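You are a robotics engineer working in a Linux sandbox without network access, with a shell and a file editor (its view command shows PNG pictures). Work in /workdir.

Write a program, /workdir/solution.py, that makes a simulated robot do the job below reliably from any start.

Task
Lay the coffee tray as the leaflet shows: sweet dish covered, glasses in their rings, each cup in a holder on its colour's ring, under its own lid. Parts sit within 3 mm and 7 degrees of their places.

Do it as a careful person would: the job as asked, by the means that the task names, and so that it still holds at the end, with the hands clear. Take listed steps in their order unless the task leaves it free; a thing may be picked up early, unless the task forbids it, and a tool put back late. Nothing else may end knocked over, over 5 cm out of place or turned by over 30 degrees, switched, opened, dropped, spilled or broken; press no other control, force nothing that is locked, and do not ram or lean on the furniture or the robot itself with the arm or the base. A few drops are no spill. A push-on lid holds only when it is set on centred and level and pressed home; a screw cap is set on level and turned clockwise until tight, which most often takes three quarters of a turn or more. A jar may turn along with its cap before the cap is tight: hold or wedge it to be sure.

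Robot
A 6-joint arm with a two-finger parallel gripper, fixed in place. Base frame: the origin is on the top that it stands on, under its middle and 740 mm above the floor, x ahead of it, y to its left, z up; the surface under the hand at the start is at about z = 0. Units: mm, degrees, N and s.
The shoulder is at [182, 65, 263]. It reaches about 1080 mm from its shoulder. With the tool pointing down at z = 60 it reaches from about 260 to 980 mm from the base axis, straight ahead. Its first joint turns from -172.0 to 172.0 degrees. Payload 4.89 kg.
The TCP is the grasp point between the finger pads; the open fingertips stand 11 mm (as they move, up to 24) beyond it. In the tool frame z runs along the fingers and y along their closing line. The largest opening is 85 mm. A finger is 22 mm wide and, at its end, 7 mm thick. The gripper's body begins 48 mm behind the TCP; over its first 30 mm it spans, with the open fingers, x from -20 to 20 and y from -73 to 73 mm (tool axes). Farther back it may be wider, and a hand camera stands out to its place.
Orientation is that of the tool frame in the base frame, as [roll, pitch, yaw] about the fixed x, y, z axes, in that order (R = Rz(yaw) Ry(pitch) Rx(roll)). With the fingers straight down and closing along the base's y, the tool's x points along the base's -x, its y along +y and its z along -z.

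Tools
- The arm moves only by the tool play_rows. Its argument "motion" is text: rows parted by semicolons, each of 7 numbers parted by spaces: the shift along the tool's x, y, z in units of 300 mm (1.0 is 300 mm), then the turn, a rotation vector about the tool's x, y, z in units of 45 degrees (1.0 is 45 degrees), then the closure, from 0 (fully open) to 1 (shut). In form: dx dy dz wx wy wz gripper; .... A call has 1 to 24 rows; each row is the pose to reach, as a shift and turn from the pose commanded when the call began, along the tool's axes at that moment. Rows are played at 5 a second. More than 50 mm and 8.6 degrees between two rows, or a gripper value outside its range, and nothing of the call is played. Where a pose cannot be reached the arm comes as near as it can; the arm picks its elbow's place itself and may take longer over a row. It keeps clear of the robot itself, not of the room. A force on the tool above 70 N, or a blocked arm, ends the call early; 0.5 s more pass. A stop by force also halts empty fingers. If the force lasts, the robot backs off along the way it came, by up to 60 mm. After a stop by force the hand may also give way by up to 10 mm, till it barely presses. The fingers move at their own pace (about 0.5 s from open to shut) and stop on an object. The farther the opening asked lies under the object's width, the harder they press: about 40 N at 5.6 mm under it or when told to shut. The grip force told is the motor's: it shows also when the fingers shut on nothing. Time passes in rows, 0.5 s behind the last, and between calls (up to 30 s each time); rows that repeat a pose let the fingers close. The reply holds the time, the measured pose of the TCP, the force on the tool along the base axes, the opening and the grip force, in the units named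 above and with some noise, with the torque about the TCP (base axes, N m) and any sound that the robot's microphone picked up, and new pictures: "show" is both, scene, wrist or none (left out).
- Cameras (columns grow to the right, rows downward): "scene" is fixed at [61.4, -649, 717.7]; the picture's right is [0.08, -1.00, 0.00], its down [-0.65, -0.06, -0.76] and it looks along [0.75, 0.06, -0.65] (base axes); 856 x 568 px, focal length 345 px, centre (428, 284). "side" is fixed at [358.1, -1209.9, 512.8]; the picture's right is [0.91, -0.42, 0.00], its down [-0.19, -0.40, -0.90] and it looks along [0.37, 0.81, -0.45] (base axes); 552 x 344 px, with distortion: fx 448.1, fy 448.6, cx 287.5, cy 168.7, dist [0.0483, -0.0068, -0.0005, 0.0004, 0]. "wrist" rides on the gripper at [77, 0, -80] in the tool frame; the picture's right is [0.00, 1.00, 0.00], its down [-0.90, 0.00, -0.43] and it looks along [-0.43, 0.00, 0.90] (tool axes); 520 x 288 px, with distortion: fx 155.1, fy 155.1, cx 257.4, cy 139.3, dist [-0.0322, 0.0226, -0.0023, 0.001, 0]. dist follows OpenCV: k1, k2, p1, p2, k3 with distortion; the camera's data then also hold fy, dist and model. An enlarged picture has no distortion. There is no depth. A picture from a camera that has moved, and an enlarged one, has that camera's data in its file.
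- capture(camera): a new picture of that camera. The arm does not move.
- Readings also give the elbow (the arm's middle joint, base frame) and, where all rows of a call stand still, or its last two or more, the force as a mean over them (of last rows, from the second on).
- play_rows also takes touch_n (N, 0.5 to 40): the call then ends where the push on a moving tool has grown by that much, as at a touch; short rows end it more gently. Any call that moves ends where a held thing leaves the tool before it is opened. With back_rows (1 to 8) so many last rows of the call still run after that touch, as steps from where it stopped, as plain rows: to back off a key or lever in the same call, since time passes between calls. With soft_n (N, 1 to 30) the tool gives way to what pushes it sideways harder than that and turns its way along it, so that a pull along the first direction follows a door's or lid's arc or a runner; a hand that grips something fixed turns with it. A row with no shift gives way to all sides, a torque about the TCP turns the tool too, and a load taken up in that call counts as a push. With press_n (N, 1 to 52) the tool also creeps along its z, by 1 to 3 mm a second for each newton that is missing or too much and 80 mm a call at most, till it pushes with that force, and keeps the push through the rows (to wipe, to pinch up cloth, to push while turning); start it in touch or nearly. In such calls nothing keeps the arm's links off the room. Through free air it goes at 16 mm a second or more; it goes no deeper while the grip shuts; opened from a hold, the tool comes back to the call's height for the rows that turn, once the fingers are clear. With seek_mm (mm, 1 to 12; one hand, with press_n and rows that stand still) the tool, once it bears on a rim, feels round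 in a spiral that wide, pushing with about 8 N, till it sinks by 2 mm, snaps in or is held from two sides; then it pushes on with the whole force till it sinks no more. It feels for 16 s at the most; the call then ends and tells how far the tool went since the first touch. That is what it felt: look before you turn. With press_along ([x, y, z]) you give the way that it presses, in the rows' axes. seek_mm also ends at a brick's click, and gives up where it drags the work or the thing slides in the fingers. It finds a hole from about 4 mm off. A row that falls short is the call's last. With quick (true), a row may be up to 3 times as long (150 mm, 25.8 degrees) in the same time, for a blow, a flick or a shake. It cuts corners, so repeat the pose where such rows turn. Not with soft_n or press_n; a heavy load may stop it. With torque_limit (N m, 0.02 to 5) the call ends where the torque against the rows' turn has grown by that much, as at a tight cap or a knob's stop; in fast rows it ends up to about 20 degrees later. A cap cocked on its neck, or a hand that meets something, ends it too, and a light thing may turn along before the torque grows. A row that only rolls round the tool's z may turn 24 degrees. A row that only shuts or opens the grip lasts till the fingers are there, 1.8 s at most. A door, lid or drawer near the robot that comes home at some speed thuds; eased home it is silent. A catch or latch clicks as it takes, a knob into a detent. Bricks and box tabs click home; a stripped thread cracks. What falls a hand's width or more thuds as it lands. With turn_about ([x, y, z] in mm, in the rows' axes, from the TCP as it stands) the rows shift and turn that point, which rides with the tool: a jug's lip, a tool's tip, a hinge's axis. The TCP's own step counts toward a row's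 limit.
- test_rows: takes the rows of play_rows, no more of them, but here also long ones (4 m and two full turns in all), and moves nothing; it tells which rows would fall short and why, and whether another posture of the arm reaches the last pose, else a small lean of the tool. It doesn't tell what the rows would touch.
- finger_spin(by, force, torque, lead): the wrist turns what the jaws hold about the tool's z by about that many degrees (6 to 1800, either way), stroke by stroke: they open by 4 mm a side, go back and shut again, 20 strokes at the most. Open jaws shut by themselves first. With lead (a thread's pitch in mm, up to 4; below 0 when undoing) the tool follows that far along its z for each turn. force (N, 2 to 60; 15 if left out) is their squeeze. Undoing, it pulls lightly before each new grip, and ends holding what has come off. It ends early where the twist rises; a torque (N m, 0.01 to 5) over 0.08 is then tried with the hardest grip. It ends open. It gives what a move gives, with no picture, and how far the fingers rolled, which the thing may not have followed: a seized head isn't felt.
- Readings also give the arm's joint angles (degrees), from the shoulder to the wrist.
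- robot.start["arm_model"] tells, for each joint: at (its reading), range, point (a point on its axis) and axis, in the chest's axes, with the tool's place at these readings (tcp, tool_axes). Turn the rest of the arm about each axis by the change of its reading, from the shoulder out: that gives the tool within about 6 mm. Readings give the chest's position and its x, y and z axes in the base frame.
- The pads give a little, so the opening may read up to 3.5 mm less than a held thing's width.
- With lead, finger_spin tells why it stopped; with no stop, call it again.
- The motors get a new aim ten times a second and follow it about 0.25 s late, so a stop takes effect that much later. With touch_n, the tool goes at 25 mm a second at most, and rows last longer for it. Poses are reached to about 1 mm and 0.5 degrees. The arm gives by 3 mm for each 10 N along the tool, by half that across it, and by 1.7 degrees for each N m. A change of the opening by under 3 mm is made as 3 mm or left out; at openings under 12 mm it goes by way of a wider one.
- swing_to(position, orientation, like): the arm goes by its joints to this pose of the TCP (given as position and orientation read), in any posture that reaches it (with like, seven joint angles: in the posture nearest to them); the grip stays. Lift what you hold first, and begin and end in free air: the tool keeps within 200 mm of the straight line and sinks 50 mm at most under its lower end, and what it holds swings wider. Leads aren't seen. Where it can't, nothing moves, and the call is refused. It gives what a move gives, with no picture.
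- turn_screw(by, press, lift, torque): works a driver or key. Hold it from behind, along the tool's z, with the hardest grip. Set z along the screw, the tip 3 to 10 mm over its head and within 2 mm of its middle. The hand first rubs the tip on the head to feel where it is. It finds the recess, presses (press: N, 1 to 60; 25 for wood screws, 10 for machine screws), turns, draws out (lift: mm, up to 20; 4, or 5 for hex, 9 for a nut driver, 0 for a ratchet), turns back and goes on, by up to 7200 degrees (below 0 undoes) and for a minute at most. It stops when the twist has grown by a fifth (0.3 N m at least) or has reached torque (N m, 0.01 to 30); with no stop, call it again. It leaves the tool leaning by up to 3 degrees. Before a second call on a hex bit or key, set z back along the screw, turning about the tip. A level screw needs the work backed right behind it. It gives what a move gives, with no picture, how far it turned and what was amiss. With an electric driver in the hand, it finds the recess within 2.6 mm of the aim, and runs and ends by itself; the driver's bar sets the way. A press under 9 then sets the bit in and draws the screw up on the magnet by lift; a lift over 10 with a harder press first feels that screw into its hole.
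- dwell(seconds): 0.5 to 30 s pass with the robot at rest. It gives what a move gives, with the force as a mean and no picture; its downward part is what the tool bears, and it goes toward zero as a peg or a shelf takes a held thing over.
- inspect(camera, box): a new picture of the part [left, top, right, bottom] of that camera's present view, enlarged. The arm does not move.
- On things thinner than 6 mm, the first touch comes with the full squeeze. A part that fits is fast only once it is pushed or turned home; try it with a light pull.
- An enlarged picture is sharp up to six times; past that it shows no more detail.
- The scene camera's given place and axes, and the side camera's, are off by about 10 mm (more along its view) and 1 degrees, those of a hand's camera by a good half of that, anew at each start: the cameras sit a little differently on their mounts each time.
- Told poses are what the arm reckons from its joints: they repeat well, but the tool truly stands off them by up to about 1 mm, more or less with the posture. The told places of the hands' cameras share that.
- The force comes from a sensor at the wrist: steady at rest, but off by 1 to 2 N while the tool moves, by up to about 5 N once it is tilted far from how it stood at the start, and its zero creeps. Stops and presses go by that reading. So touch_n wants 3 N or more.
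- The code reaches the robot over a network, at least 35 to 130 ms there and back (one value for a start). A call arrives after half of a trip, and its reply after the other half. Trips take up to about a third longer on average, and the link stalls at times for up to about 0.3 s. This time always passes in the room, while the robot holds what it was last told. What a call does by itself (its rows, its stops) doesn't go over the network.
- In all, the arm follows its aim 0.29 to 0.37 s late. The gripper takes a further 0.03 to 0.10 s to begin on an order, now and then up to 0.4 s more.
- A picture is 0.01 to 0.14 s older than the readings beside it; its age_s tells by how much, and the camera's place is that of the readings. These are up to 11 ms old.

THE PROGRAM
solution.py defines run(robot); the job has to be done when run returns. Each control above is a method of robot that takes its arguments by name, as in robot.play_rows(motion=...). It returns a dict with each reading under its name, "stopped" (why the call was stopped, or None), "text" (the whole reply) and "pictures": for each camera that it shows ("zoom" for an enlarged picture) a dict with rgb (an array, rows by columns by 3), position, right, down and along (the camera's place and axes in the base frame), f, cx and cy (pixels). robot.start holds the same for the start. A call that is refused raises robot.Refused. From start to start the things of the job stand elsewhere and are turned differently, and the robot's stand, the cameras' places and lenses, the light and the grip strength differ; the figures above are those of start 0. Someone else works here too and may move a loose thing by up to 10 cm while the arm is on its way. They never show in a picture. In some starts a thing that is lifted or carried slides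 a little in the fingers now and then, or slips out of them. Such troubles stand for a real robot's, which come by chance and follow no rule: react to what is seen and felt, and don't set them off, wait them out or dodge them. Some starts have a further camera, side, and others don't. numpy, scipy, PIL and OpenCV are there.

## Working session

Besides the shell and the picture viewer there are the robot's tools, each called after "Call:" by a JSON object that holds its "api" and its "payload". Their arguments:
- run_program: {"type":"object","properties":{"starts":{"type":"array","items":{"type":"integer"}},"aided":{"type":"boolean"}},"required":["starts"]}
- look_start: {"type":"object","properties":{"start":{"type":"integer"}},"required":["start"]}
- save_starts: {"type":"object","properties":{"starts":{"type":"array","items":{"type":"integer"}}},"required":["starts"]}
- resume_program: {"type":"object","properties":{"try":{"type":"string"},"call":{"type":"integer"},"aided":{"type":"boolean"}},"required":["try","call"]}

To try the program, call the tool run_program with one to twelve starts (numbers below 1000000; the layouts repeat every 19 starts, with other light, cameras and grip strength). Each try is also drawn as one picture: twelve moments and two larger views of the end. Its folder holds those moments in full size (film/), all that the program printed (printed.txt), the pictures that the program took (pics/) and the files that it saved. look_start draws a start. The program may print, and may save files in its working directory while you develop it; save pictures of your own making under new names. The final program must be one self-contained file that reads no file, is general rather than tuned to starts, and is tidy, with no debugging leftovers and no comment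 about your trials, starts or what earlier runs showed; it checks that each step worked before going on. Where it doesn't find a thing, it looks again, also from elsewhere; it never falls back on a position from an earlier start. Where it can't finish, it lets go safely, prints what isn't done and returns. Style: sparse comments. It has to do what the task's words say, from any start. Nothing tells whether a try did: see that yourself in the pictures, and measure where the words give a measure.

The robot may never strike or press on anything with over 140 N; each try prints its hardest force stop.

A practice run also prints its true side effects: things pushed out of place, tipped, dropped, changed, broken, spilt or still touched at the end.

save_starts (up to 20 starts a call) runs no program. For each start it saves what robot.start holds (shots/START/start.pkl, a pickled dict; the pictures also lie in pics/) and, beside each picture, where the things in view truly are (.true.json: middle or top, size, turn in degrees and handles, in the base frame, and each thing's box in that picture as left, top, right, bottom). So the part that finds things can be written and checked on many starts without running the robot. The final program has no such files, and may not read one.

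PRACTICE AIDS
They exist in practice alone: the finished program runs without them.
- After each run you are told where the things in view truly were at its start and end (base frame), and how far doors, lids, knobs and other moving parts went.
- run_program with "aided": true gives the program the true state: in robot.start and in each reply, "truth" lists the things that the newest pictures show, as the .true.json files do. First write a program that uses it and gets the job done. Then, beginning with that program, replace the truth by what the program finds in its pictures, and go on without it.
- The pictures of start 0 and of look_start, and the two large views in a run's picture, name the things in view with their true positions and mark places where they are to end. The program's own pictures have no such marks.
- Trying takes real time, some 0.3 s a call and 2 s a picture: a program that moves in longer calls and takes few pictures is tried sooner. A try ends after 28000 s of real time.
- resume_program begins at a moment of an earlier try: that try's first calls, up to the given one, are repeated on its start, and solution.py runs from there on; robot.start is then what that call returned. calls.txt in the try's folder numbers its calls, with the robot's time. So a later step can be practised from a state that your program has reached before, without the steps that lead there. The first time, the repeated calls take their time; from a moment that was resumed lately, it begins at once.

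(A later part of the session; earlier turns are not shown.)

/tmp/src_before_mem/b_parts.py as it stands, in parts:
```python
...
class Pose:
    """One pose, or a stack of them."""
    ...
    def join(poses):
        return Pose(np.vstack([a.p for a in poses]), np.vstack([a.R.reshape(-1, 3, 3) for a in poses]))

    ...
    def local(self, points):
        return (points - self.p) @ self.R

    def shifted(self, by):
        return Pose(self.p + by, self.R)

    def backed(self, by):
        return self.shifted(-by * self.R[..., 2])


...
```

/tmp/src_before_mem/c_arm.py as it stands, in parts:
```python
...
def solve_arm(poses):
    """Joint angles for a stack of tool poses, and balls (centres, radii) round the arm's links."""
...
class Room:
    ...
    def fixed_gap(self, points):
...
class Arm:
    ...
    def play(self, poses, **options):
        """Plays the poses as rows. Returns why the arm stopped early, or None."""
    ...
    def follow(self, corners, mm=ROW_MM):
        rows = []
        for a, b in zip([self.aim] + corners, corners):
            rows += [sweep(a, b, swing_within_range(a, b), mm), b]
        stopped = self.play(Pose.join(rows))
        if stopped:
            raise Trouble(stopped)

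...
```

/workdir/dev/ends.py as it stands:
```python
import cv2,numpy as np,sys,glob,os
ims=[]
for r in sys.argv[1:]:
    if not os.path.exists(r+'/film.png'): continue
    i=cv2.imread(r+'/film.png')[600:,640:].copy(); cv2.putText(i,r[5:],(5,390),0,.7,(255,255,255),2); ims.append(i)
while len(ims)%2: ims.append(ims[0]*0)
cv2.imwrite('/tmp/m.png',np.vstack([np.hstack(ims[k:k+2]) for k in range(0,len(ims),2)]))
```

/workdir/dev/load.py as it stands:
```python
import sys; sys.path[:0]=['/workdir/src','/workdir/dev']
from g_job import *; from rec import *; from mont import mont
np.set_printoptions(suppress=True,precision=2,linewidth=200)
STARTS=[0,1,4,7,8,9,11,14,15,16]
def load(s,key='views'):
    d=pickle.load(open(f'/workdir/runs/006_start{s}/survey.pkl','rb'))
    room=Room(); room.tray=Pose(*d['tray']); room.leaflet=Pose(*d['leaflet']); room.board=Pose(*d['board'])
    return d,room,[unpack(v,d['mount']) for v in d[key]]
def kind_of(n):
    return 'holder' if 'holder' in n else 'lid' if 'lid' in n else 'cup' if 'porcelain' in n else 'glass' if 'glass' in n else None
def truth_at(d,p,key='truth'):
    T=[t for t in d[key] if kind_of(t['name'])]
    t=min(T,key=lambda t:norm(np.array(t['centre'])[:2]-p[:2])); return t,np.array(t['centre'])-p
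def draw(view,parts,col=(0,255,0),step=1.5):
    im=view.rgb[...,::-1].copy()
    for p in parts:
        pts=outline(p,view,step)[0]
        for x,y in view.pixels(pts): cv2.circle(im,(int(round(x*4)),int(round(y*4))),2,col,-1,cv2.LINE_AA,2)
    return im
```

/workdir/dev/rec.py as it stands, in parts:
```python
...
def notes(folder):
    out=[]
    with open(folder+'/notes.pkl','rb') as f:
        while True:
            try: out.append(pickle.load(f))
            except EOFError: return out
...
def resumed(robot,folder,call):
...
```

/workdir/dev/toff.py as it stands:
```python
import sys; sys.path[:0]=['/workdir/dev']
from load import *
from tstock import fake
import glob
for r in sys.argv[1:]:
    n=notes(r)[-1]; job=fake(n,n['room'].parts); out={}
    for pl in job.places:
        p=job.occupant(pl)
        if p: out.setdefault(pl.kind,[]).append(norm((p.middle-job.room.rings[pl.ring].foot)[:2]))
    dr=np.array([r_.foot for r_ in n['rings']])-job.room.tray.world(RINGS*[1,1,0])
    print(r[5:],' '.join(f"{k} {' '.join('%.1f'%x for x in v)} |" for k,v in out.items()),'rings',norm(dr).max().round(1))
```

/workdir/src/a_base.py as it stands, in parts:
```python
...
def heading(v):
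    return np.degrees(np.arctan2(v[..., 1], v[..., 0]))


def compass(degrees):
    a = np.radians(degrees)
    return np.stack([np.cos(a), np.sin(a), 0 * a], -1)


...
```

Call:
{"api": "run_program", "payload": {"starts": [55,56,60,62,63,67,68,69,70,72]}}

```text
start 55: the program ran to its end; ended at 621 s after 461 calls; force stops 0; side effects: none; picture: runs/034_start55/film.png
truly, at the start (base frame, mm): coffee tray middle [654.0, -244.0, 19.0], turned 45.0 degrees; cup holder middle [364.0, -349.0, 35.0], turned -89.0 degrees; blue porcelain cup middle [800.0, 40.0, 36.0], turned 45.0 degrees; blue cup lid middle [486.0, -497.0, 34.0], turned -4.0 degrees; small water glass middle [473.0, -394.0, 45.0], turned 142.0 degrees; cup holder middle [875.0, -255.0, 35.0], turned -15.0 degrees; red porcelain cup middle [627.0, -503.0, 36.0], turned 179.0 degrees; red cup lid middle [929.0, 20.0, 34.0], turned -46.0 degrees; small water glass middle [310.0, -451.0, 45.0], turned 45.0 degrees; cup holder middle [564.0, -578.0, 35.0], turned -5.0 degrees; green porcelain cup middle [861.0, -29.0, 36.0], turned -92.0 degrees; green cup lid middle [459.0, -622.0, 34.0], turned -87.0 degrees; small water glass middle [740.0, -21.0, 45.0], turned 45.0 degrees; cup holder middle [803.0, -85.0, 35.0], turned 45.0 degrees; yellow porcelain cup middle [419.0, -539.0, 36.0], turned 46.0 degrees; yellow cup lid middle [1004.0, -112.0, 34.0], turned -133.0 degrees
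truly, at the end (base frame, mm): coffee tray middle [654.0, -244.0, 19.0], turned 45.0 degrees; cup holder middle [779.0, -209.0, 39.0], turned -46.0 degrees; blue porcelain cup middle [619.0, -370.0, 53.0], turned 7.0 degrees; blue cup lid middle [620.0, -370.0, 93.0], turned 11.0 degrees; small water glass middle [578.0, -220.0, 49.0], turned 165.0 degrees; cup holder middle [672.0, -317.0, 39.0], turned -14.0 degrees; red porcelain cup middle [673.0, -317.0, 53.0], turned -166.0 degrees; red cup lid middle [673.0, -317.0, 93.0], turned -75.0 degrees; small water glass middle [526.0, -275.0, 49.0], turned 76.0 degrees; cup holder middle [619.0, -369.0, 39.0], turned 10.0 degrees; green porcelain cup middle [726.0, -261.0, 53.0], turned -114.0 degrees; green cup lid middle [726.0, -262.0, 93.0], turned -49.0 degrees; small water glass middle [631.0, -169.0, 49.0], turned 83.0 degrees; cup holder middle [726.0, -262.0, 39.0], turned -15.0 degrees; yellow porcelain cup middle [779.0, -209.0, 53.0], turned 91.0 degrees; yellow cup lid middle [778.0, -209.0, 93.0], turned -148.0 degrees
the tray is laid
real 785 cpu 61 ['257', '169']

start 56: the program ran to its end; ended at 671 s after 478 calls; force stops 0; side effects: none; picture: runs/034_start56/film.png
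truly, at the start (base frame, mm): coffee tray middle [619.0, -209.0, 19.0], turned 45.0 degrees; cup holder middle [396.0, -294.0, 35.0], turned 45.0 degrees; blue porcelain cup middle [892.0, -163.0, 36.0], turned 136.0 degrees; blue cup lid middle [380.0, -413.0, 34.0], turned -159.0 degrees; small water glass middle [479.0, -371.0, 45.0], turned -129.0 degrees; cup holder middle [815.0, -267.0, 35.0], turned -49.0 degrees; red porcelain cup middle [689.0, -352.0, 36.0], turned 131.0 degrees; red cup lid middle [866.0, -66.0, 34.0], turned -154.0 degrees; small water glass middle [315.0, -343.0, 45.0], turned 113.0 degrees; cup holder middle [338.0, -479.0, 35.0], turned 45.0 degrees; green porcelain cup middle [855.0, 128.0, 36.0], turned 150.0 degrees; green cup lid middle [397.0, -578.0, 34.0], turned -34.0 degrees; small water glass middle [704.0, 14.0, 45.0], turned 45.0 degrees; cup holder middle [768.0, -50.0, 35.0], turned 45.0 degrees; yellow porcelain cup middle [553.0, -509.0, 36.0], turned 99.0 degrees; yellow cup lid middle [1018.0, -53.0, 34.0], turned -158.0 degrees
truly, at the end (base frame, mm): coffee tray middle [619.0, -209.0, 19.0], turned 45.0 degrees; cup holder middle [585.0, -333.0, 39.0], turned 56.0 degrees; blue porcelain cup middle [585.0, -333.0, 53.0], turned 112.0 degrees; blue cup lid middle [585.0, -333.0, 93.0], turned -136.0 degrees; small water glass middle [542.0, -186.0, 49.0], turned -107.0 degrees; cup holder middle [637.0, -280.0, 39.0], turned -40.0 degrees; red porcelain cup middle [637.0, -281.0, 53.0], turned 131.0 degrees; red cup lid middle [637.0, -280.0, 93.0], turned -176.0 degrees; small water glass middle [489.0, -239.0, 49.0], turned 142.0 degrees; cup holder middle [743.0, -174.0, 39.0], turned 91.0 degrees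; green porcelain cup middle [690.0, -228.0, 53.0], turned 120.0 degrees; green cup lid middle [691.0, -228.0, 93.0], turned 3.0 degrees; small water glass middle [595.0, -132.0, 49.0], turned -39.0 degrees; cup holder middle [690.0, -227.0, 39.0], turned -23.0 degrees; yellow porcelain cup middle [743.0, -174.0, 53.0], turned 128.0 degrees; yellow cup lid middle [743.0, -175.0, 93.0], turned -174.0 degrees
the holder is not where it was
the tray is laid
real 852 cpu 64 ['251', '170']

start 60: the program ran to its end; ended at 874 s after 565 calls; force stops 0; side effects: none; picture: runs/034_start60/film.png
truly, at the start (base frame, mm): coffee tray middle [725.0, -315.0, 19.0], turned 45.0 degrees; cup holder middle [519.0, -410.0, 35.0], turned -132.0 degrees; blue porcelain cup middle [871.0, -31.0, 36.0], turned 45.0 degrees; blue cup lid middle [662.0, -610.0, 34.0], turned -135.0 degrees; small water glass middle [513.0, -507.0, 45.0], turned 160.0 degrees; cup holder middle [1010.0, -181.0, 35.0], turned 130.0 degrees; red porcelain cup middle [414.0, -456.0, 36.0], turned 161.0 degrees; red cup lid middle [938.0, -219.0, 34.0], turned 45.0 degrees; small water glass middle [344.0, -501.0, 45.0], turned -137.0 degrees; cup holder middle [444.0, -585.0, 35.0], turned 45.0 degrees; green porcelain cup middle [1037.0, -94.0, 36.0], turned -134.0 degrees; green cup lid middle [482.0, -660.0, 34.0], turned -74.0 degrees; small water glass middle [810.0, -92.0, 45.0], turned 45.0 degrees; cup holder middle [874.0, -156.0, 35.0], turned 45.0 degrees; yellow porcelain cup middle [707.0, -552.0, 36.0], turned 25.0 degrees; yellow cup lid middle [987.0, -34.0, 34.0], turned 172.0 degrees
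truly, at the end (base frame, mm): coffee tray middle [725.0, -315.0, 19.0], turned 45.0 degrees; cup holder middle [744.0, -387.0, 39.0], turned -116.0 degrees; blue porcelain cup middle [690.0, -440.0, 53.0], turned 15.0 degrees; blue cup lid middle [691.0, -440.0, 93.0], turned -127.0 degrees; small water glass middle [596.0, -344.0, 49.0], turned 175.0 degrees; cup holder middle [850.0, -280.0, 39.0], turned 55.0 degrees; red porcelain cup middle [744.0, -386.0, 53.0], turned -169.0 degrees; red cup lid middle [744.0, -386.0, 93.0], turned 30.0 degrees; small water glass middle [755.0, -187.0, 49.0], turned -92.0 degrees; cup holder middle [690.0, -440.0, 39.0], turned 67.0 degrees; green porcelain cup middle [796.0, -333.0, 53.0], turned -148.0 degrees; green cup lid middle [796.0, -333.0, 93.0], turned -45.0 degrees; small water glass middle [702.0, -238.0, 49.0], turned -10.0 degrees; cup holder middle [797.0, -333.0, 39.0], turned -30.0 degrees; yellow porcelain cup middle [849.0, -281.0, 53.0], turned -25.0 degrees; yellow cup lid middle [850.0, -281.0, 93.0], turned 155.0 degrees
the green cup is not where it was
stopped in row 5: the held thing left the tool; the commanded pose is now the measured one
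the yellow cup slipped out
the tray is laid
real 1584 cpu 666 ['251', '170']

start 62: the program ran to its end; ended at 675 s after 507 calls; force stops 0; side effects: none; picture: runs/034_start62/film.png
truly, at the start (base frame, mm): coffee tray middle [654.0, -315.0, 19.0], turned 45.0 degrees; cup holder middle [384.0, -467.0, 35.0], turned 65.0 degrees; blue porcelain cup middle [813.0, -38.0, 36.0], turned 31.0 degrees; blue cup lid middle [478.0, -492.0, 34.0], turned -17.0 degrees; small water glass middle [629.0, -588.0, 45.0], turned -49.0 degrees; cup holder middle [985.0, -204.0, 35.0], turned 138.0 degrees; red porcelain cup middle [728.0, -471.0, 36.0], turned -55.0 degrees; red cup lid middle [869.0, -202.0, 34.0], turned 31.0 degrees; small water glass middle [288.0, -525.0, 45.0], turned -70.0 degrees; cup holder middle [373.0, -585.0, 35.0], turned 45.0 degrees; green porcelain cup middle [908.0, -286.0, 36.0], turned 173.0 degrees; green cup lid middle [457.0, -678.0, 34.0], turned 76.0 degrees; small water glass middle [740.0, -92.0, 45.0], turned 45.0 degrees; cup holder middle [803.0, -156.0, 35.0], turned 45.0 degrees; yellow porcelain cup middle [566.0, -638.0, 36.0], turned 84.0 degrees; yellow cup lid middle [853.0, -363.0, 34.0], turned 125.0 degrees
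truly, at the end (base frame, mm): coffee tray middle [654.0, -315.0, 19.0], turned 45.0 degrees; cup holder middle [620.0, -439.0, 39.0], turned 89.0 degrees; blue porcelain cup middle [620.0, -438.0, 53.0], turned -6.0 degrees; blue cup lid middle [620.0, -438.0, 93.0], turned -5.0 degrees; small water glass middle [524.0, -345.0, 49.0], turned -41.0 degrees; cup holder middle [726.0, -333.0, 39.0], turned -9.0 degrees; red porcelain cup middle [674.0, -386.0, 53.0], turned -55.0 degrees; red cup lid middle [674.0, -386.0, 93.0], turned 16.0 degrees; small water glass middle [684.0, -185.0, 49.0], turned -17.0 degrees; cup holder middle [779.0, -280.0, 39.0], turned 89.0 degrees; green porcelain cup middle [725.0, -334.0, 53.0], turned 165.0 degrees; green cup lid middle [725.0, -334.0, 93.0], turned 113.0 degrees; small water glass middle [578.0, -292.0, 49.0], turned 23.0 degrees; cup holder middle [673.0, -387.0, 39.0], turned 52.0 degrees; yellow porcelain cup middle [780.0, -280.0, 53.0], turned 114.0 degrees; yellow cup lid middle [779.0, -280.0, 93.0], turned 125.0 degrees
the holder is not where it was
stopped in row 5: the held thing left the tool; the commanded pose is now the measured one
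the holder slipped out
the tray is laid
real 845 cpu 68 ['251', '169']

start 63: the program ran to its end; ended at 661 s after 462 calls; force stops 0; side effects: none; picture: runs/034_start63/film.png
truly, at the start (base frame, mm): coffee tray middle [689.0, -279.0, 19.0], turned 45.0 degrees; cup holder middle [467.0, -365.0, 35.0], turned 45.0 degrees; blue porcelain cup middle [943.0, -260.0, 36.0], turned -71.0 degrees; blue cup lid middle [486.0, -513.0, 34.0], turned 172.0 degrees; small water glass middle [431.0, -441.0, 45.0], turned -152.0 degrees; cup holder middle [897.0, -187.0, 35.0], turned 104.0 degrees; red porcelain cup middle [530.0, -429.0, 36.0], turned 45.0 degrees; red cup lid middle [857.0, -24.0, 34.0], turned -99.0 degrees; small water glass middle [367.0, -542.0, 45.0], turned -4.0 degrees; cup holder middle [588.0, -472.0, 35.0], turned -28.0 degrees; green porcelain cup middle [981.0, 15.0, 36.0], turned 63.0 degrees; green cup lid middle [457.0, -634.0, 34.0], turned 137.0 degrees; small water glass middle [775.0, -57.0, 45.0], turned 45.0 degrees; cup holder middle [839.0, -120.0, 35.0], turned 45.0 degrees; yellow porcelain cup middle [576.0, -607.0, 36.0], turned 27.0 degrees; yellow cup lid middle [1041.0, -181.0, 34.0], turned 179.0 degrees
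truly, at the end (base frame, mm): coffee tray middle [689.0, -279.0, 19.0], turned 45.0 degrees; cup holder middle [655.0, -404.0, 39.0], turned 68.0 degrees; blue porcelain cup middle [655.0, -404.0, 53.0], turned -85.0 degrees; blue cup lid middle [654.0, -404.0, 93.0], turned -173.0 degrees; small water glass middle [666.0, -203.0, 49.0], turned 170.0 degrees; cup holder middle [760.0, -298.0, 39.0], turned 164.0 degrees; red porcelain cup middle [708.0, -350.0, 53.0], turned 59.0 degrees; red cup lid middle [707.0, -350.0, 93.0], turned -129.0 degrees; small water glass middle [561.0, -309.0, 49.0], turned 26.0 degrees; cup holder middle [709.0, -351.0, 39.0], turned -13.0 degrees; green porcelain cup middle [759.0, -298.0, 53.0], turned 41.0 degrees; green cup lid middle [759.0, -298.0, 93.0], turned 175.0 degrees; small water glass middle [613.0, -256.0, 49.0], turned 22.0 degrees; cup holder middle [814.0, -246.0, 39.0], turned 37.0 degrees; yellow porcelain cup middle [815.0, -246.0, 53.0], turned 57.0 degrees; yellow cup lid middle [814.0, -247.0, 93.0], turned 172.0 degrees
the tray is laid
real 823 cpu 59 ['257', '169']

start 67: the program ran to its end; ended at 682 s after 478 calls; force stops 0; side effects: none; picture: runs/034_start67/film.png
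truly, at the start (base frame, mm): coffee tray middle [583.0, -315.0, 19.0], turned 45.0 degrees; cup holder middle [372.0, -522.0, 35.0], turned 48.0 degrees; blue porcelain cup middle [694.0, -18.0, 36.0], turned -145.0 degrees; blue cup lid middle [406.0, -727.0, 34.0], turned 170.0 degrees; small water glass middle [261.0, -472.0, 45.0], turned 147.0 degrees; cup holder middle [852.0, -268.0, 35.0], turned 138.0 degrees; red porcelain cup middle [357.0, -400.0, 36.0], turned 62.0 degrees; red cup lid middle [798.0, -347.0, 34.0], turned -87.0 degrees; small water glass middle [472.0, -638.0, 45.0], turned 80.0 degrees; cup holder middle [502.0, -552.0, 35.0], turned 13.0 degrees; green porcelain cup middle [777.0, 19.0, 36.0], turned 71.0 degrees; green cup lid middle [306.0, -619.0, 34.0], turned 40.0 degrees; small water glass middle [669.0, -92.0, 45.0], turned 45.0 degrees; cup holder middle [733.0, -156.0, 35.0], turned 45.0 degrees; yellow porcelain cup middle [238.0, -548.0, 36.0], turned 152.0 degrees; yellow cup lid middle [793.0, -95.0, 34.0], turned 45.0 degrees
truly, at the end (base frame, mm): coffee tray middle [583.0, -315.0, 19.0], turned 45.0 degrees; cup holder middle [549.0, -440.0, 39.0], turned 79.0 degrees; blue porcelain cup middle [548.0, -440.0, 53.0], turned 178.0 degrees; blue cup lid middle [549.0, -440.0, 93.0], turned -168.0 degrees; small water glass middle [454.0, -345.0, 49.0], turned 170.0 degrees; cup holder middle [709.0, -281.0, 39.0], turned 131.0 degrees; red porcelain cup middle [601.0, -387.0, 53.0], turned 85.0 degrees; red cup lid middle [602.0, -386.0, 93.0], turned -102.0 degrees; small water glass middle [613.0, -185.0, 49.0], turned 116.0 degrees; cup holder middle [602.0, -387.0, 39.0], turned -9.0 degrees; green porcelain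 cup middle [656.0, -333.0, 53.0], turned 41.0 degrees; green cup lid middle [655.0, -334.0, 93.0], turned 78.0 degrees; small water glass middle [507.0, -291.0, 49.0], turned 15.0 degrees; cup holder middle [655.0, -333.0, 39.0], turned 60.0 degrees; yellow porcelain cup middle [708.0, -280.0, 53.0], turned -157.0 degrees; yellow cup lid middle [707.0, -280.0, 93.0], turned 30.0 degrees
the holder is not where it was
the tray is laid
real 842 cpu 60 ['257', '169']

start 68: the program ran to its end; ended at 716 s after 526 calls; force stops 0; side effects: none; picture: runs/034_start68/film.png
truly, at the start (base frame, mm): coffee tray middle [654.0, -315.0, 19.0], turned 45.0 degrees; cup holder middle [310.0, -540.0, 35.0], turned -118.0 degrees; blue porcelain cup middle [724.0, 25.0, 23.0], turned -169.0 degrees; blue cup lid middle [665.0, -556.0, 34.0], turned 59.0 degrees; small water glass middle [397.0, -468.0, 45.0], turned 179.0 degrees; cup holder middle [913.0, -293.0, 35.0], turned 142.0 degrees; red porcelain cup middle [735.0, -480.0, 36.0], turned -60.0 degrees; red cup lid middle [837.0, -382.0, 34.0], turned 175.0 degrees; small water glass middle [513.0, -677.0, 45.0], turned 62.0 degrees; cup holder middle [363.0, -602.0, 35.0], turned -56.0 degrees; green porcelain cup middle [991.0, -223.0, 36.0], turned -73.0 degrees; green cup lid middle [316.0, -430.0, 28.0], turned -127.0 degrees; small water glass middle [747.0, -108.0, 45.0], turned 133.0 degrees; cup holder middle [803.0, -156.0, 35.0], turned 45.0 degrees; yellow porcelain cup middle [456.0, -544.0, 36.0], turned 40.0 degrees; yellow cup lid middle [864.0, -95.0, 34.0], turned 45.0 degrees
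truly, at the end (base frame, mm): coffee tray middle [654.0, -315.0, 19.0], turned 45.0 degrees; cup holder middle [779.0, -280.0, 39.0], turned -74.0 degrees; blue porcelain cup middle [621.0, -438.0, 53.0], turned -151.0 degrees; blue cup lid middle [620.0, -439.0, 93.0], turned 59.0 degrees; small water glass middle [631.0, -238.0, 49.0], turned 157.0 degrees; cup holder middle [672.0, -386.0, 39.0], turned 128.0 degrees; red porcelain cup middle [673.0, -385.0, 53.0], turned -53.0 degrees; red cup lid middle [673.0, -384.0, 93.0], turned 167.0 degrees; small water glass middle [525.0, -345.0, 49.0], turned 78.0 degrees; cup holder middle [620.0, -439.0, 39.0], turned -26.0 degrees; green porcelain cup middle [726.0, -334.0, 53.0], turned -49.0 degrees; green cup lid middle [726.0, -334.0, 93.0], turned -80.0 degrees; small water glass middle [578.0, -292.0, 49.0], turned 110.0 degrees; cup holder middle [726.0, -333.0, 39.0], turned -37.0 degrees; yellow porcelain cup middle [779.0, -280.0, 53.0], turned 78.0 degrees; yellow cup lid middle [780.0, -281.0, 93.0], turned 30.0 degrees
the tray is laid
real 933 cpu 96 ['252', '168']

start 69: the program ran to its end; ended at 627 s after 461 calls; force stops 0; side effects: none; picture: runs/034_start69/film.png
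truly, at the start (base frame, mm): coffee tray middle [619.0, -279.0, 19.0], turned 45.0 degrees; cup holder middle [329.0, -387.0, 35.0], turned 21.0 degrees; blue porcelain cup middle [883.0, -132.0, 36.0], turned -63.0 degrees; blue cup lid middle [399.0, -489.0, 34.0], turned 45.0 degrees; small water glass middle [496.0, -498.0, 45.0], turned 176.0 degrees; cup holder middle [979.0, -169.0, 35.0], turned -144.0 degrees; red porcelain cup middle [595.0, -532.0, 36.0], turned -166.0 degrees; red cup lid middle [861.0, -269.0, 34.0], turned -42.0 degrees; small water glass middle [438.0, -669.0, 45.0], turned 154.0 degrees; cup holder middle [338.0, -550.0, 35.0], turned 45.0 degrees; green porcelain cup middle [765.0, 7.0, 36.0], turned 53.0 degrees; green cup lid middle [429.0, -573.0, 34.0], turned -163.0 degrees; small water glass middle [704.0, -57.0, 45.0], turned 45.0 degrees; cup holder middle [768.0, -120.0, 35.0], turned 45.0 degrees; yellow porcelain cup middle [523.0, -629.0, 36.0], turned -75.0 degrees; yellow cup lid middle [872.0, -29.0, 34.0], turned -44.0 degrees
truly, at the end (base frame, mm): coffee tray middle [619.0, -279.0, 19.0], turned 45.0 degrees; cup holder middle [584.0, -404.0, 39.0], turned 52.0 degrees; blue porcelain cup middle [583.0, -403.0, 53.0], turned -95.0 degrees; blue cup lid middle [584.0, -404.0, 93.0], turned 67.0 degrees; small water glass middle [542.0, -257.0, 49.0], turned -170.0 degrees; cup holder middle [690.0, -299.0, 39.0], turned -145.0 degrees; red porcelain cup middle [636.0, -352.0, 53.0], turned -151.0 degrees; red cup lid middle [636.0, -351.0, 93.0], turned -56.0 degrees; small water glass middle [490.0, -310.0, 49.0], turned 177.0 degrees; cup holder middle [743.0, -246.0, 39.0], turned 90.0 degrees; green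 porcelain cup middle [690.0, -298.0, 53.0], turned 32.0 degrees; green cup lid middle [690.0, -299.0, 93.0], turned -133.0 degrees; small water glass middle [595.0, -204.0, 49.0], turned 91.0 degrees; cup holder middle [637.0, -352.0, 39.0], turned 37.0 degrees; yellow porcelain cup middle [743.0, -246.0, 53.0], turned -45.0 degrees; yellow cup lid middle [742.0, -245.0, 93.0], turned -66.0 degrees
the tray is laid
real 783 cpu 61 ['253', '175']

start 70: the program ran to its end; ended at 644 s after 461 calls; force stops 0; side effects: none; picture: runs/034_start70/film.png
truly, at the start (base frame, mm): coffee tray middle [654.0, -315.0, 19.0], turned 45.0 degrees; cup holder middle [431.0, -400.0, 35.0], turned 45.0 degrees; blue porcelain cup middle [868.0, -337.0, 36.0], turned -130.0 degrees; blue cup lid middle [541.0, -655.0, 34.0], turned 30.0 degrees; small water glass middle [361.0, -491.0, 45.0], turned 3.0 degrees; cup holder middle [1051.0, -160.0, 35.0], turned -176.0 degrees; red porcelain cup middle [470.0, -506.0, 36.0], turned 176.0 degrees; red cup lid middle [880.0, -230.0, 34.0], turned 73.0 degrees; small water glass middle [279.0, -525.0, 45.0], turned -49.0 degrees; cup holder middle [396.0, -560.0, 35.0], turned -132.0 degrees; green porcelain cup middle [938.0, -36.0, 36.0], turned 92.0 degrees; green cup lid middle [437.0, -649.0, 34.0], turned 45.0 degrees; small water glass middle [740.0, -92.0, 45.0], turned 45.0 degrees; cup holder middle [815.0, -163.0, 35.0], turned -25.0 degrees; yellow porcelain cup middle [680.0, -540.0, 36.0], turned -24.0 degrees; yellow cup lid middle [788.0, 4.0, 34.0], turned 65.0 degrees
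truly, at the end (base frame, mm): coffee tray middle [654.0, -315.0, 19.0], turned 45.0 degrees; cup holder middle [672.0, -386.0, 39.0], turned 76.0 degrees; blue porcelain cup middle [620.0, -439.0, 53.0], turned -145.0 degrees; blue cup lid middle [619.0, -439.0, 93.0], turned 45.0 degrees; small water glass middle [630.0, -239.0, 49.0], turned 100.0 degrees; cup holder middle [778.0, -280.0, 39.0], turned -125.0 degrees; red porcelain cup middle [673.0, -386.0, 53.0], turned -161.0 degrees; red cup lid middle [673.0, -386.0, 93.0], turned 58.0 degrees; small water glass middle [525.0, -345.0, 49.0], turned -20.0 degrees; cup holder middle [620.0, -440.0, 39.0], turned -110.0 degrees; green porcelain cup middle [725.0, -333.0, 53.0], turned 70.0 degrees; green cup lid middle [725.0, -333.0, 93.0], turned 75.0 degrees; small water glass middle [578.0, -292.0, 49.0], turned 23.0 degrees; cup holder middle [726.0, -333.0, 39.0], turned -92.0 degrees; yellow porcelain cup middle [778.0, -280.0, 53.0], turned -2.0 degrees; yellow cup lid middle [779.0, -280.0, 93.0], turned 42.0 degrees
the tray is laid
real 775 cpu 59 ['251', '166']

start 72: the program ran to its end; ended at 745 s after 502 calls; force stops 0; side effects: none; picture: runs/034_start72/film.png
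truly, at the start (base frame, mm): coffee tray middle [725.0, -244.0, 19.0], turned 45.0 degrees; cup holder middle [538.0, -368.0, 35.0], turned 129.0 degrees; blue porcelain cup middle [931.0, -124.0, 36.0], turned -134.0 degrees; blue cup lid middle [607.0, -444.0, 34.0], turned -74.0 degrees; small water glass middle [516.0, -594.0, 45.0], turned -5.0 degrees; cup holder middle [1040.0, -117.0, 35.0], turned -155.0 degrees; red porcelain cup middle [363.0, -352.0, 23.0], turned 74.0 degrees; red cup lid middle [929.0, -269.0, 34.0], turned -86.0 degrees; small water glass middle [492.0, -436.0, 45.0], turned 17.0 degrees; cup holder middle [416.0, -511.0, 35.0], turned -124.0 degrees; green porcelain cup middle [981.0, 35.0, 36.0], turned 129.0 degrees; green cup lid middle [571.0, -644.0, 34.0], turned -150.0 degrees; small water glass middle [810.0, -21.0, 45.0], turned 45.0 degrees; cup holder middle [874.0, -85.0, 35.0], turned 45.0 degrees; yellow porcelain cup middle [646.0, -580.0, 36.0], turned 100.0 degrees; yellow cup lid middle [819.0, 73.0, 28.0], turned 9.0 degrees
truly, at the end (base frame, mm): coffee tray middle [725.0, -244.0, 19.0], turned 45.0 degrees; cup holder middle [743.0, -315.0, 39.0], turned 152.0 degrees; blue porcelain cup middle [690.0, -368.0, 53.0], turned -157.0 degrees; blue cup lid middle [691.0, -368.0, 93.0], turned -67.0 degrees; small water glass middle [755.0, -114.0, 49.0], turned 40.0 degrees; cup holder middle [849.0, -209.0, 39.0], turned 130.0 degrees; red porcelain cup middle [743.0, -316.0, 53.0], turned 144.0 degrees; red cup lid middle [744.0, -316.0, 93.0], turned -93.0 degrees; small water glass middle [701.0, -168.0, 49.0], turned 122.0 degrees; cup holder middle [690.0, -369.0, 39.0], turned -94.0 degrees; green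 porcelain cup middle [797.0, -263.0, 53.0], turned 106.0 degrees; green cup lid middle [796.0, -263.0, 93.0], turned -120.0 degrees; small water glass middle [648.0, -221.0, 49.0], turned 22.0 degrees; cup holder middle [796.0, -263.0, 39.0], turned -38.0 degrees; yellow porcelain cup middle [849.0, -209.0, 53.0], turned 129.0 degrees; yellow cup lid middle [849.0, -209.0, 93.0], turned -75.0 degrees
the tray is laid
real 941 cpu 83 ['257', '173']
```

```bash
cd /workdir; python dev/toff.py runs/034_*; grep '^!!' runs/034_*/log.txt | cut -c1-240; python dev/ends.py runs/034_*; grep -h '^carry' runs/034_*/log.txt | python -c "
import sys,re,numpy as np
H=[max(map(float,re.search(r'\[(.*?)\]',l).group(1).split())) for l in sys.stdin]
print(len(H),'carry heights pct',np.percentile(H,[10,50,75,90,95,99,100]))"; grep -v '  refit' runs/034_start60/log.txt | grep -E 'MOVE|TROUBLE|stock|!!|carry' | cut -c1-120 | head -14
```

```text
034_start55 dish 0.6 | cover 1.2 | glass 1.0 1.1 0.9 0.6 | holder 0.7 0.9 0.8 0.6 | cup 1.3 1.4 1.2 1.1 | lid 1.3 0.7 0.9 0.7 | rings 0.8
034_start56 dish 0.4 | cover 1.0 | glass 0.7 1.0 0.6 0.3 | holder 1.0 0.5 0.4 0.5 | cup 0.9 0.5 0.6 0.3 | lid 0.9 0.4 0.1 0.5 | rings 0.8
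034_start60 dish 0.9 | cover 1.3 | glass 1.2 1.0 0.7 1.4 | holder 0.5 0.9 1.1 0.4 | cup 0.9 0.4 0.8 1.0 | lid 0.6 0.5 0.8 1.1 | rings 0.8
034_start62 dish 1.1 | cover 0.5 | glass 0.3 1.2 0.8 0.4 | holder 0.5 0.1 0.5 0.1 | cup 1.1 0.5 2.0 1.1 | lid 1.4 0.5 1.5 0.6 | rings 0.7
034_start63 dish 0.9 | cover 0.7 | glass 0.3 0.7 1.0 1.0 | holder 0.7 0.3 0.4 0.9 | cup 0.3 1.7 0.8 2.1 | lid 1.2 1.6 0.7 1.8 | rings 1.1
034_start67 dish 0.2 | cover 0.6 | glass 0.8 0.3 0.6 0.4 | holder 1.3 0.6 1.2 1.0 | cup 0.9 0.8 0.9 0.6 | lid 0.5 0.3 0.4 0.6 | rings 0.8
034_start68 dish 1.6 | cover 1.4 | glass 0.6 0.7 0.2 1.1 | holder 1.0 1.2 0.9 0.8 | cup 1.7 0.6 1.8 1.4 | lid 2.3 0.2 1.4 0.3 | rings 1.2
034_start69 dish 0.3 | cover 0.6 | glass 1.1 0.9 0.6 0.6 | holder 1.2 1.3 0.6 0.6 | cup 0.8 1.3 1.5 1.3 | lid 1.1 1.8 0.5 1.8 | rings 1.1
034_start70 dish 0.6 | cover 0.3 | glass 0.2 1.3 0.1 0.8 | holder 0.6 0.3 0.3 0.5 | cup 0.3 0.5 0.6 0.6 | lid 0.6 0.3 0.5 0.2 | rings 0.6
034_start72 dish 0.3 | cover 1.2 | glass 1.0 0.7 1.0 0.9 | holder 0.3 0.2 0.7 1.1 | cup 0.9 0.4 1.6 1.1 | lid 0.4 0.8 1.3 1.5 | rings 0.7
runs/034_start60/log.txt:!! 138 the upper arm leant on something, up to 12 N [1057.5, -153.5, 63.5] [0.0, -0.4, -0.3] 28.1
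runs/034_start60/log.txt:!! 139 the upper arm leant on something, up to 16 N [1057.2, -152.8, 62.7] [0.9, 0.1, 0.0] 13.6
runs/034_start60/log.txt:!! 140 the upper arm leant on something, up to 6 N [1057.2, -152.7, 81.7] [0.2, 0.1, -0.8] 13.6
runs/034_start60/log.txt:!! 432 stopped in row 5: the held thing left the tool; the commanded pose is now the measured one [712.8, -501.9, 158.5] [-0.4, -0.6, 0.1] 40.8
runs/034_start62/log.txt:!! 244 stopped in row 5: the held thing left the tool; the commanded pose is now the measured one [886.0, -224.5, 114.6] [-0.6, -0.5, -1.0] 46.0
190 carry heights pct [ 73.1    91.6   105.1   117.32  128.47  147.455 162.   ]
stock 18 {} #72 t79
MOVE dish [592.1 -691.0 12.0] 0.00 lean 0.00 cost 0.00 True #72 t79
carry [31.4 91.4 91.4 91.4 60.4] len 412.86 #81 t122
MOVE rake [931.1 29.0 12.0] [1132.9 -162.6 54.2] 30.00 lean 14.00 cost 7.00 #93 t139
carry [32.2 91.2 90.3 89.2 86.1] len 247.19 #102 t154
carry [95.5 90.4 91.2 57.0] len 574.23 #108 t167
stock 18 {} #130 t198
MOVE cover [1064.0 -152.5 12.0] 0.00 lean 28.00 cost 4.00 False #130 t198
!! 138 the upper arm leant on something, up to 12 N [1057.5, -153.5, 63.5] [0.0, -0.4, -0.3] 28.1
!! 139 the upper arm leant on something, up to 16 N [1057.2, -152.8, 62.7] [0.9, 0.1, 0.0] 13.6
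!! 140 the upper arm leant on something, up to 6 N [1057.2, -152.7, 81.7] [0.2, 0.1, -0.8] 13.6
carry [32.0 162.0 56.3] len 152.36 #140 t246
MOVE cover [927.1 -94.6 12.0] 0.00 lean 0.00 cost 0.00 True #151 t267
carry [31.9 91.4 91.4 90.9] len 310.94 #160 t278
```

View /tmp/m.png

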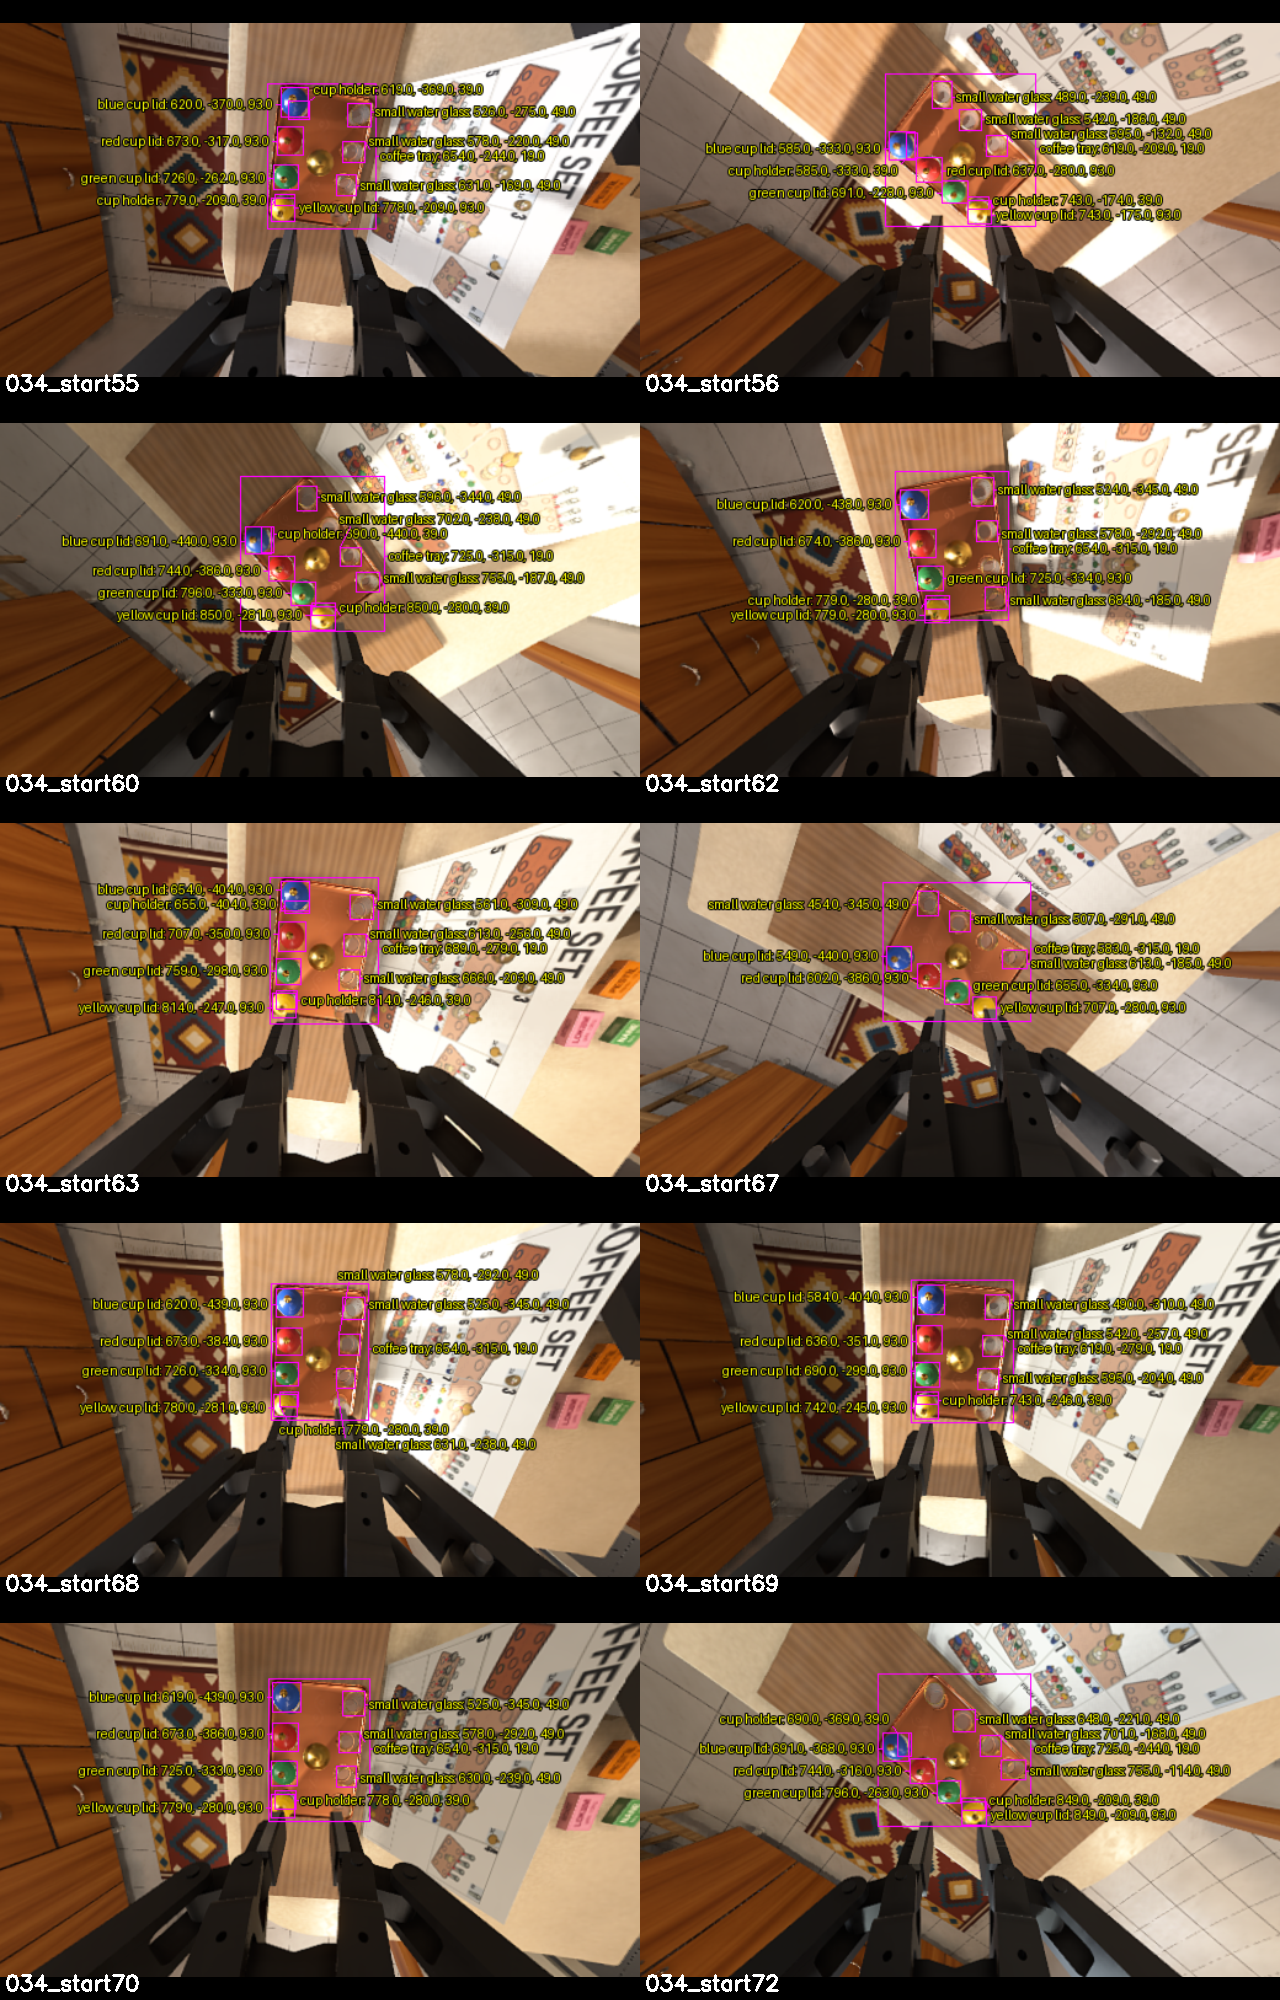

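```bash
cd /workdir; cat > /tmp/t.py <<'E'
import sys; sys.path[:0]=['/workdir/dev']
from load import *
for run in ('034_start60','031_start41','030_start22','034_start72','031_start34'):
    N=notes('runs/'+run); room=N[0]['room']
    print(run,'leaflet',room.leaflet.p,heading(room.leaflet.R[:,0]).round(2),'tray',room.tray.p)
    for i,n in enumerate(N):
        if n['words'][0]=='look' and n['words'][1]=='cover' and n['parts'][0].foot[0]>1000:
            v=n['views'][0]; hand=Pose(*v['hand'])
            if N[i+1]['words'][0]=='look' and N[i+1]['parts'][0].foot[0]>1000: continue
            hand=hand.backed(-(25+max(0,0)))
            j,c,r=solve_arm(Pose.join([hand])); g=room.fixed_gap(c[0])-r
            print('  ',n['n'],hand.p,'joints',j[0].round(),'gaps',g.round(1)[7:21],'ball',g.argmin(),room.leaflet.local(c[0][g.argmin()]))
E
python /tmp/t.py
```

```text
034_start60 leaflet [ 602.05 -166.69    0.  ] 55.36 tray [ 724.72 -316.25   16.  ]
   136 [1056.68 -153.01   61.65] joints [-18.  80.  26. 134.  85.  -9.] gaps [167.5   4.8   6.4   1.6   8.1 192.6 198.3 195.  171.6 148.2 126.6 106.5  86.3 138.4] ball 10 [ 48.2  202.96 330.3 ]
031_start41 leaflet [ 604.66 -166.11    0.  ] 55.21 tray [ 726.57 -315.36   16.  ]
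   140 [1056.69 -152.31   63.81] joints [-17.  80.  25. 133.  86.  -9.] gaps [170.1   4.6   6.9   3.3  10.5 192.8 198.6 197.4 174.  150.6 129.  108.9  88.8 141.2] ball 10 [ 46.4  205.44 330.86]
030_start22 leaflet [ 602.59 -168.48    0.  ] 54.66 tray [ 724.48 -315.51   16.  ]
   135 [1054.48 -149.99   63.65] joints [-17.  79.  27. 134.  85.  -9.] gaps [169.9   9.7  12.6   8.9  15.4 194.9 201.1 198.  174.8 151.6 131.4 111.5  91.7 140.5] ball 10 [ 47.25 206.61 336.63]
034_start72 leaflet [ 619.83 -137.52    0.  ] 46.02 tray [ 725.7  -245.24   16.  ]
   136 [1050.45  -23.72   62.29] joints [-11.  76.  34. 137.  81. -17.] gaps [171.6  30.2  36.   45.4  59.4 203.6 210.8 213.1 193.  175.4 158.9 142.5 126.  140. ] ball 8 [-51.28 135.69 359.32]
031_start34 leaflet [ 618.07 -135.67    0.  ] 45.87 tray [ 725.61 -242.78   16.  ]
   136 [1048.23  -21.03   62.27] joints [-11.  75.  35. 137.  82. -17.] gaps [172.1  33.6  39.1  47.   61.2 204.8 212.2 211.7 191.8 175.1 158.8 142.6 126.3 140.3] ball 8 [-50.92 134.74 362.65]
```

```bash
cd /workdir; cat > solution.py <<'E'
import sys; sys.path[:0]=['/workdir/src','/workdir/dev']
from g_job import *
from rec import *
np.set_printoptions(suppress=True,precision=1,linewidth=200)
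def run(robot):
    robot,job=resumed(robot,'034_start60',138)
    arm=job.arm; arm.opening=27.8
    base=arm.aim
    def show(tag):
        r=arm.reading; j,c,rad=solve_arm(Pose.join([arm.pose])); g=job.room.fixed_gap(c[0])-rad
        lean=[l for l in r['text'].split('\n') if 'leant' in l]
        q=j[0]; el=SHOULDER+UPPER_ARM*(np.sin(np.radians(q[1]))*compass(q[0])+np.cos(np.radians(q[1]))*Z)
        print(tag,r.get('joint angles') or r.get('joint_angles'),j[0],'elbow',r['elbow'],el,g[8:12],lean)
    show('at')
    robot.inspect(camera='scene',box=[200,50,700,400])
    for up in (30,):
        arm.follow([base.shifted(up*Z)]); arm.play(Pose.join([arm.aim]*3)); show(up)
    for up in (24,18,12,6):
        arm.follow([base.shifted(up*Z)]); arm.play(Pose.join([arm.aim]*3)); show(up)
E
```

```text
(no output)
```

Call:
{"api": "resume_program", "payload": {"try": "034_start60", "call": 138}}

```text
start 60: the program ran to its end; ended at 255 s after 12 calls; force stops 0; side effects: none; picture: runs/035_start60/film.png
truly, at the start (base frame, mm): coffee tray middle [725.0, -315.0, 19.0], turned 45.0 degrees; cup holder middle [519.0, -410.0, 35.0], turned -132.0 degrees; blue porcelain cup middle [871.0, -31.0, 36.0], turned 45.0 degrees; blue cup lid middle [662.0, -610.0, 34.0], turned -135.0 degrees; small water glass middle [513.0, -507.0, 45.0], turned 160.0 degrees; cup holder middle [1010.0, -181.0, 35.0], turned 130.0 degrees; red porcelain cup middle [414.0, -456.0, 36.0], turned 161.0 degrees; red cup lid middle [938.0, -219.0, 34.0], turned 45.0 degrees; small water glass middle [344.0, -501.0, 45.0], turned -137.0 degrees; cup holder middle [444.0, -585.0, 35.0], turned 45.0 degrees; green porcelain cup middle [1037.0, -94.0, 36.0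], turned -134.0 degrees; green cup lid middle [482.0, -660.0, 34.0], turned -74.0 degrees; small water glass middle [810.0, -92.0, 45.0], turned 45.0 degrees; cup holder middle [874.0, -156.0, 35.0], turned 45.0 degrees; yellow porcelain cup middle [707.0, -552.0, 36.0], turned 25.0 degrees; yellow cup lid middle [987.0, -34.0, 34.0], turned 172.0 degrees
truly, at the end (base frame, mm): coffee tray middle [725.0, -315.0, 19.0], turned 45.0 degrees; cup holder middle [519.0, -410.0, 35.0], turned -132.0 degrees; blue porcelain cup middle [871.0, -31.0, 36.0], turned 45.0 degrees; blue cup lid middle [662.0, -610.0, 34.0], turned -135.0 degrees; small water glass middle [513.0, -507.0, 45.0], turned 160.0 degrees; cup holder middle [1010.0, -181.0, 35.0], turned 130.0 degrees; red porcelain cup middle [414.0, -456.0, 36.0], turned 161.0 degrees; red cup lid middle [938.0, -219.0, 34.0], turned 45.0 degrees; small water glass middle [344.0, -501.0, 45.0], turned -137.0 degrees; cup holder middle [444.0, -585.0, 35.0], turned 45.0 degrees; green porcelain cup middle [1037.0, -94.0, 36.0], turned -134.0 degrees; green cup lid middle [482.0, -660.0, 34.0], turned -74.0 degrees; small water glass middle [810.0, -92.0, 45.0], turned 45.0 degrees; cup holder middle [874.0, -156.0, 35.0], turned 45.0 degrees; yellow porcelain cup middle [707.0, -552.0, 36.0], turned 25.0 degrees; yellow cup lid middle [987.0, -34.0, 34.0], turned 172.0 degrees
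at [-17.5, 80.2, 0.0, 25.4, 133.4, 85.3, -8.7] [-17.5  80.2  25.4 133.4  85.2  -8.8] elbow [460.8, -118.9, 335.2] [ 459.3 -126.2  335.6] [4.8 6.3 1.4 7.9] ['the upper arm leant on something, up to 12 N']
30 [-17.5, 77.9, 0.0, 26.0, 131.6, 85.3, -8.7] [-17.5  77.9  25.9 131.6  85.3  -8.8] elbow [458.1, -117.9, 351.9] [ 456.4 -125.   351.9] [19.1 22.9 15.9 21. ] []
24 [-17.5, 78.3, 0.0, 25.9, 132.0, 85.3, -8.7] [-17.5  78.3  26.1 132.1  85.2  -8.8] elbow [459.0, -119.2, 349.1] [ 456.8 -125.3  349.3] [16.8 20.2 13.6 18.8] []
18 [-17.5, 78.8, 0.0, 25.4, 131.9, 85.3, -8.7] [-17.5  78.9  25.3 131.9  85.2  -8.8] elbow [460.2, -118.9, 345.0] [ 457.6 -125.6  345.1] [13.3 16.2  9.8 15. ] []
12 [-17.5, 79.3, 0.0, 25.3, 132.3, 85.3, -8.8] [-17.5  79.3  25.3 132.4  85.2  -8.8] elbow [460.2, -119.3, 342.0] [ 458.2 -125.8  341.8] [10.4 12.8  6.9 12.6] []
6 [-17.5, 79.8, 0.0, 25.2, 132.7, 85.3, -8.8] [-17.5  79.8  25.3 132.8  85.2  -8.8] elbow [460.9, -119.2, 338.0] [ 458.8 -126.   338.4] [ 7.4  9.3  3.9 10.1] []
```

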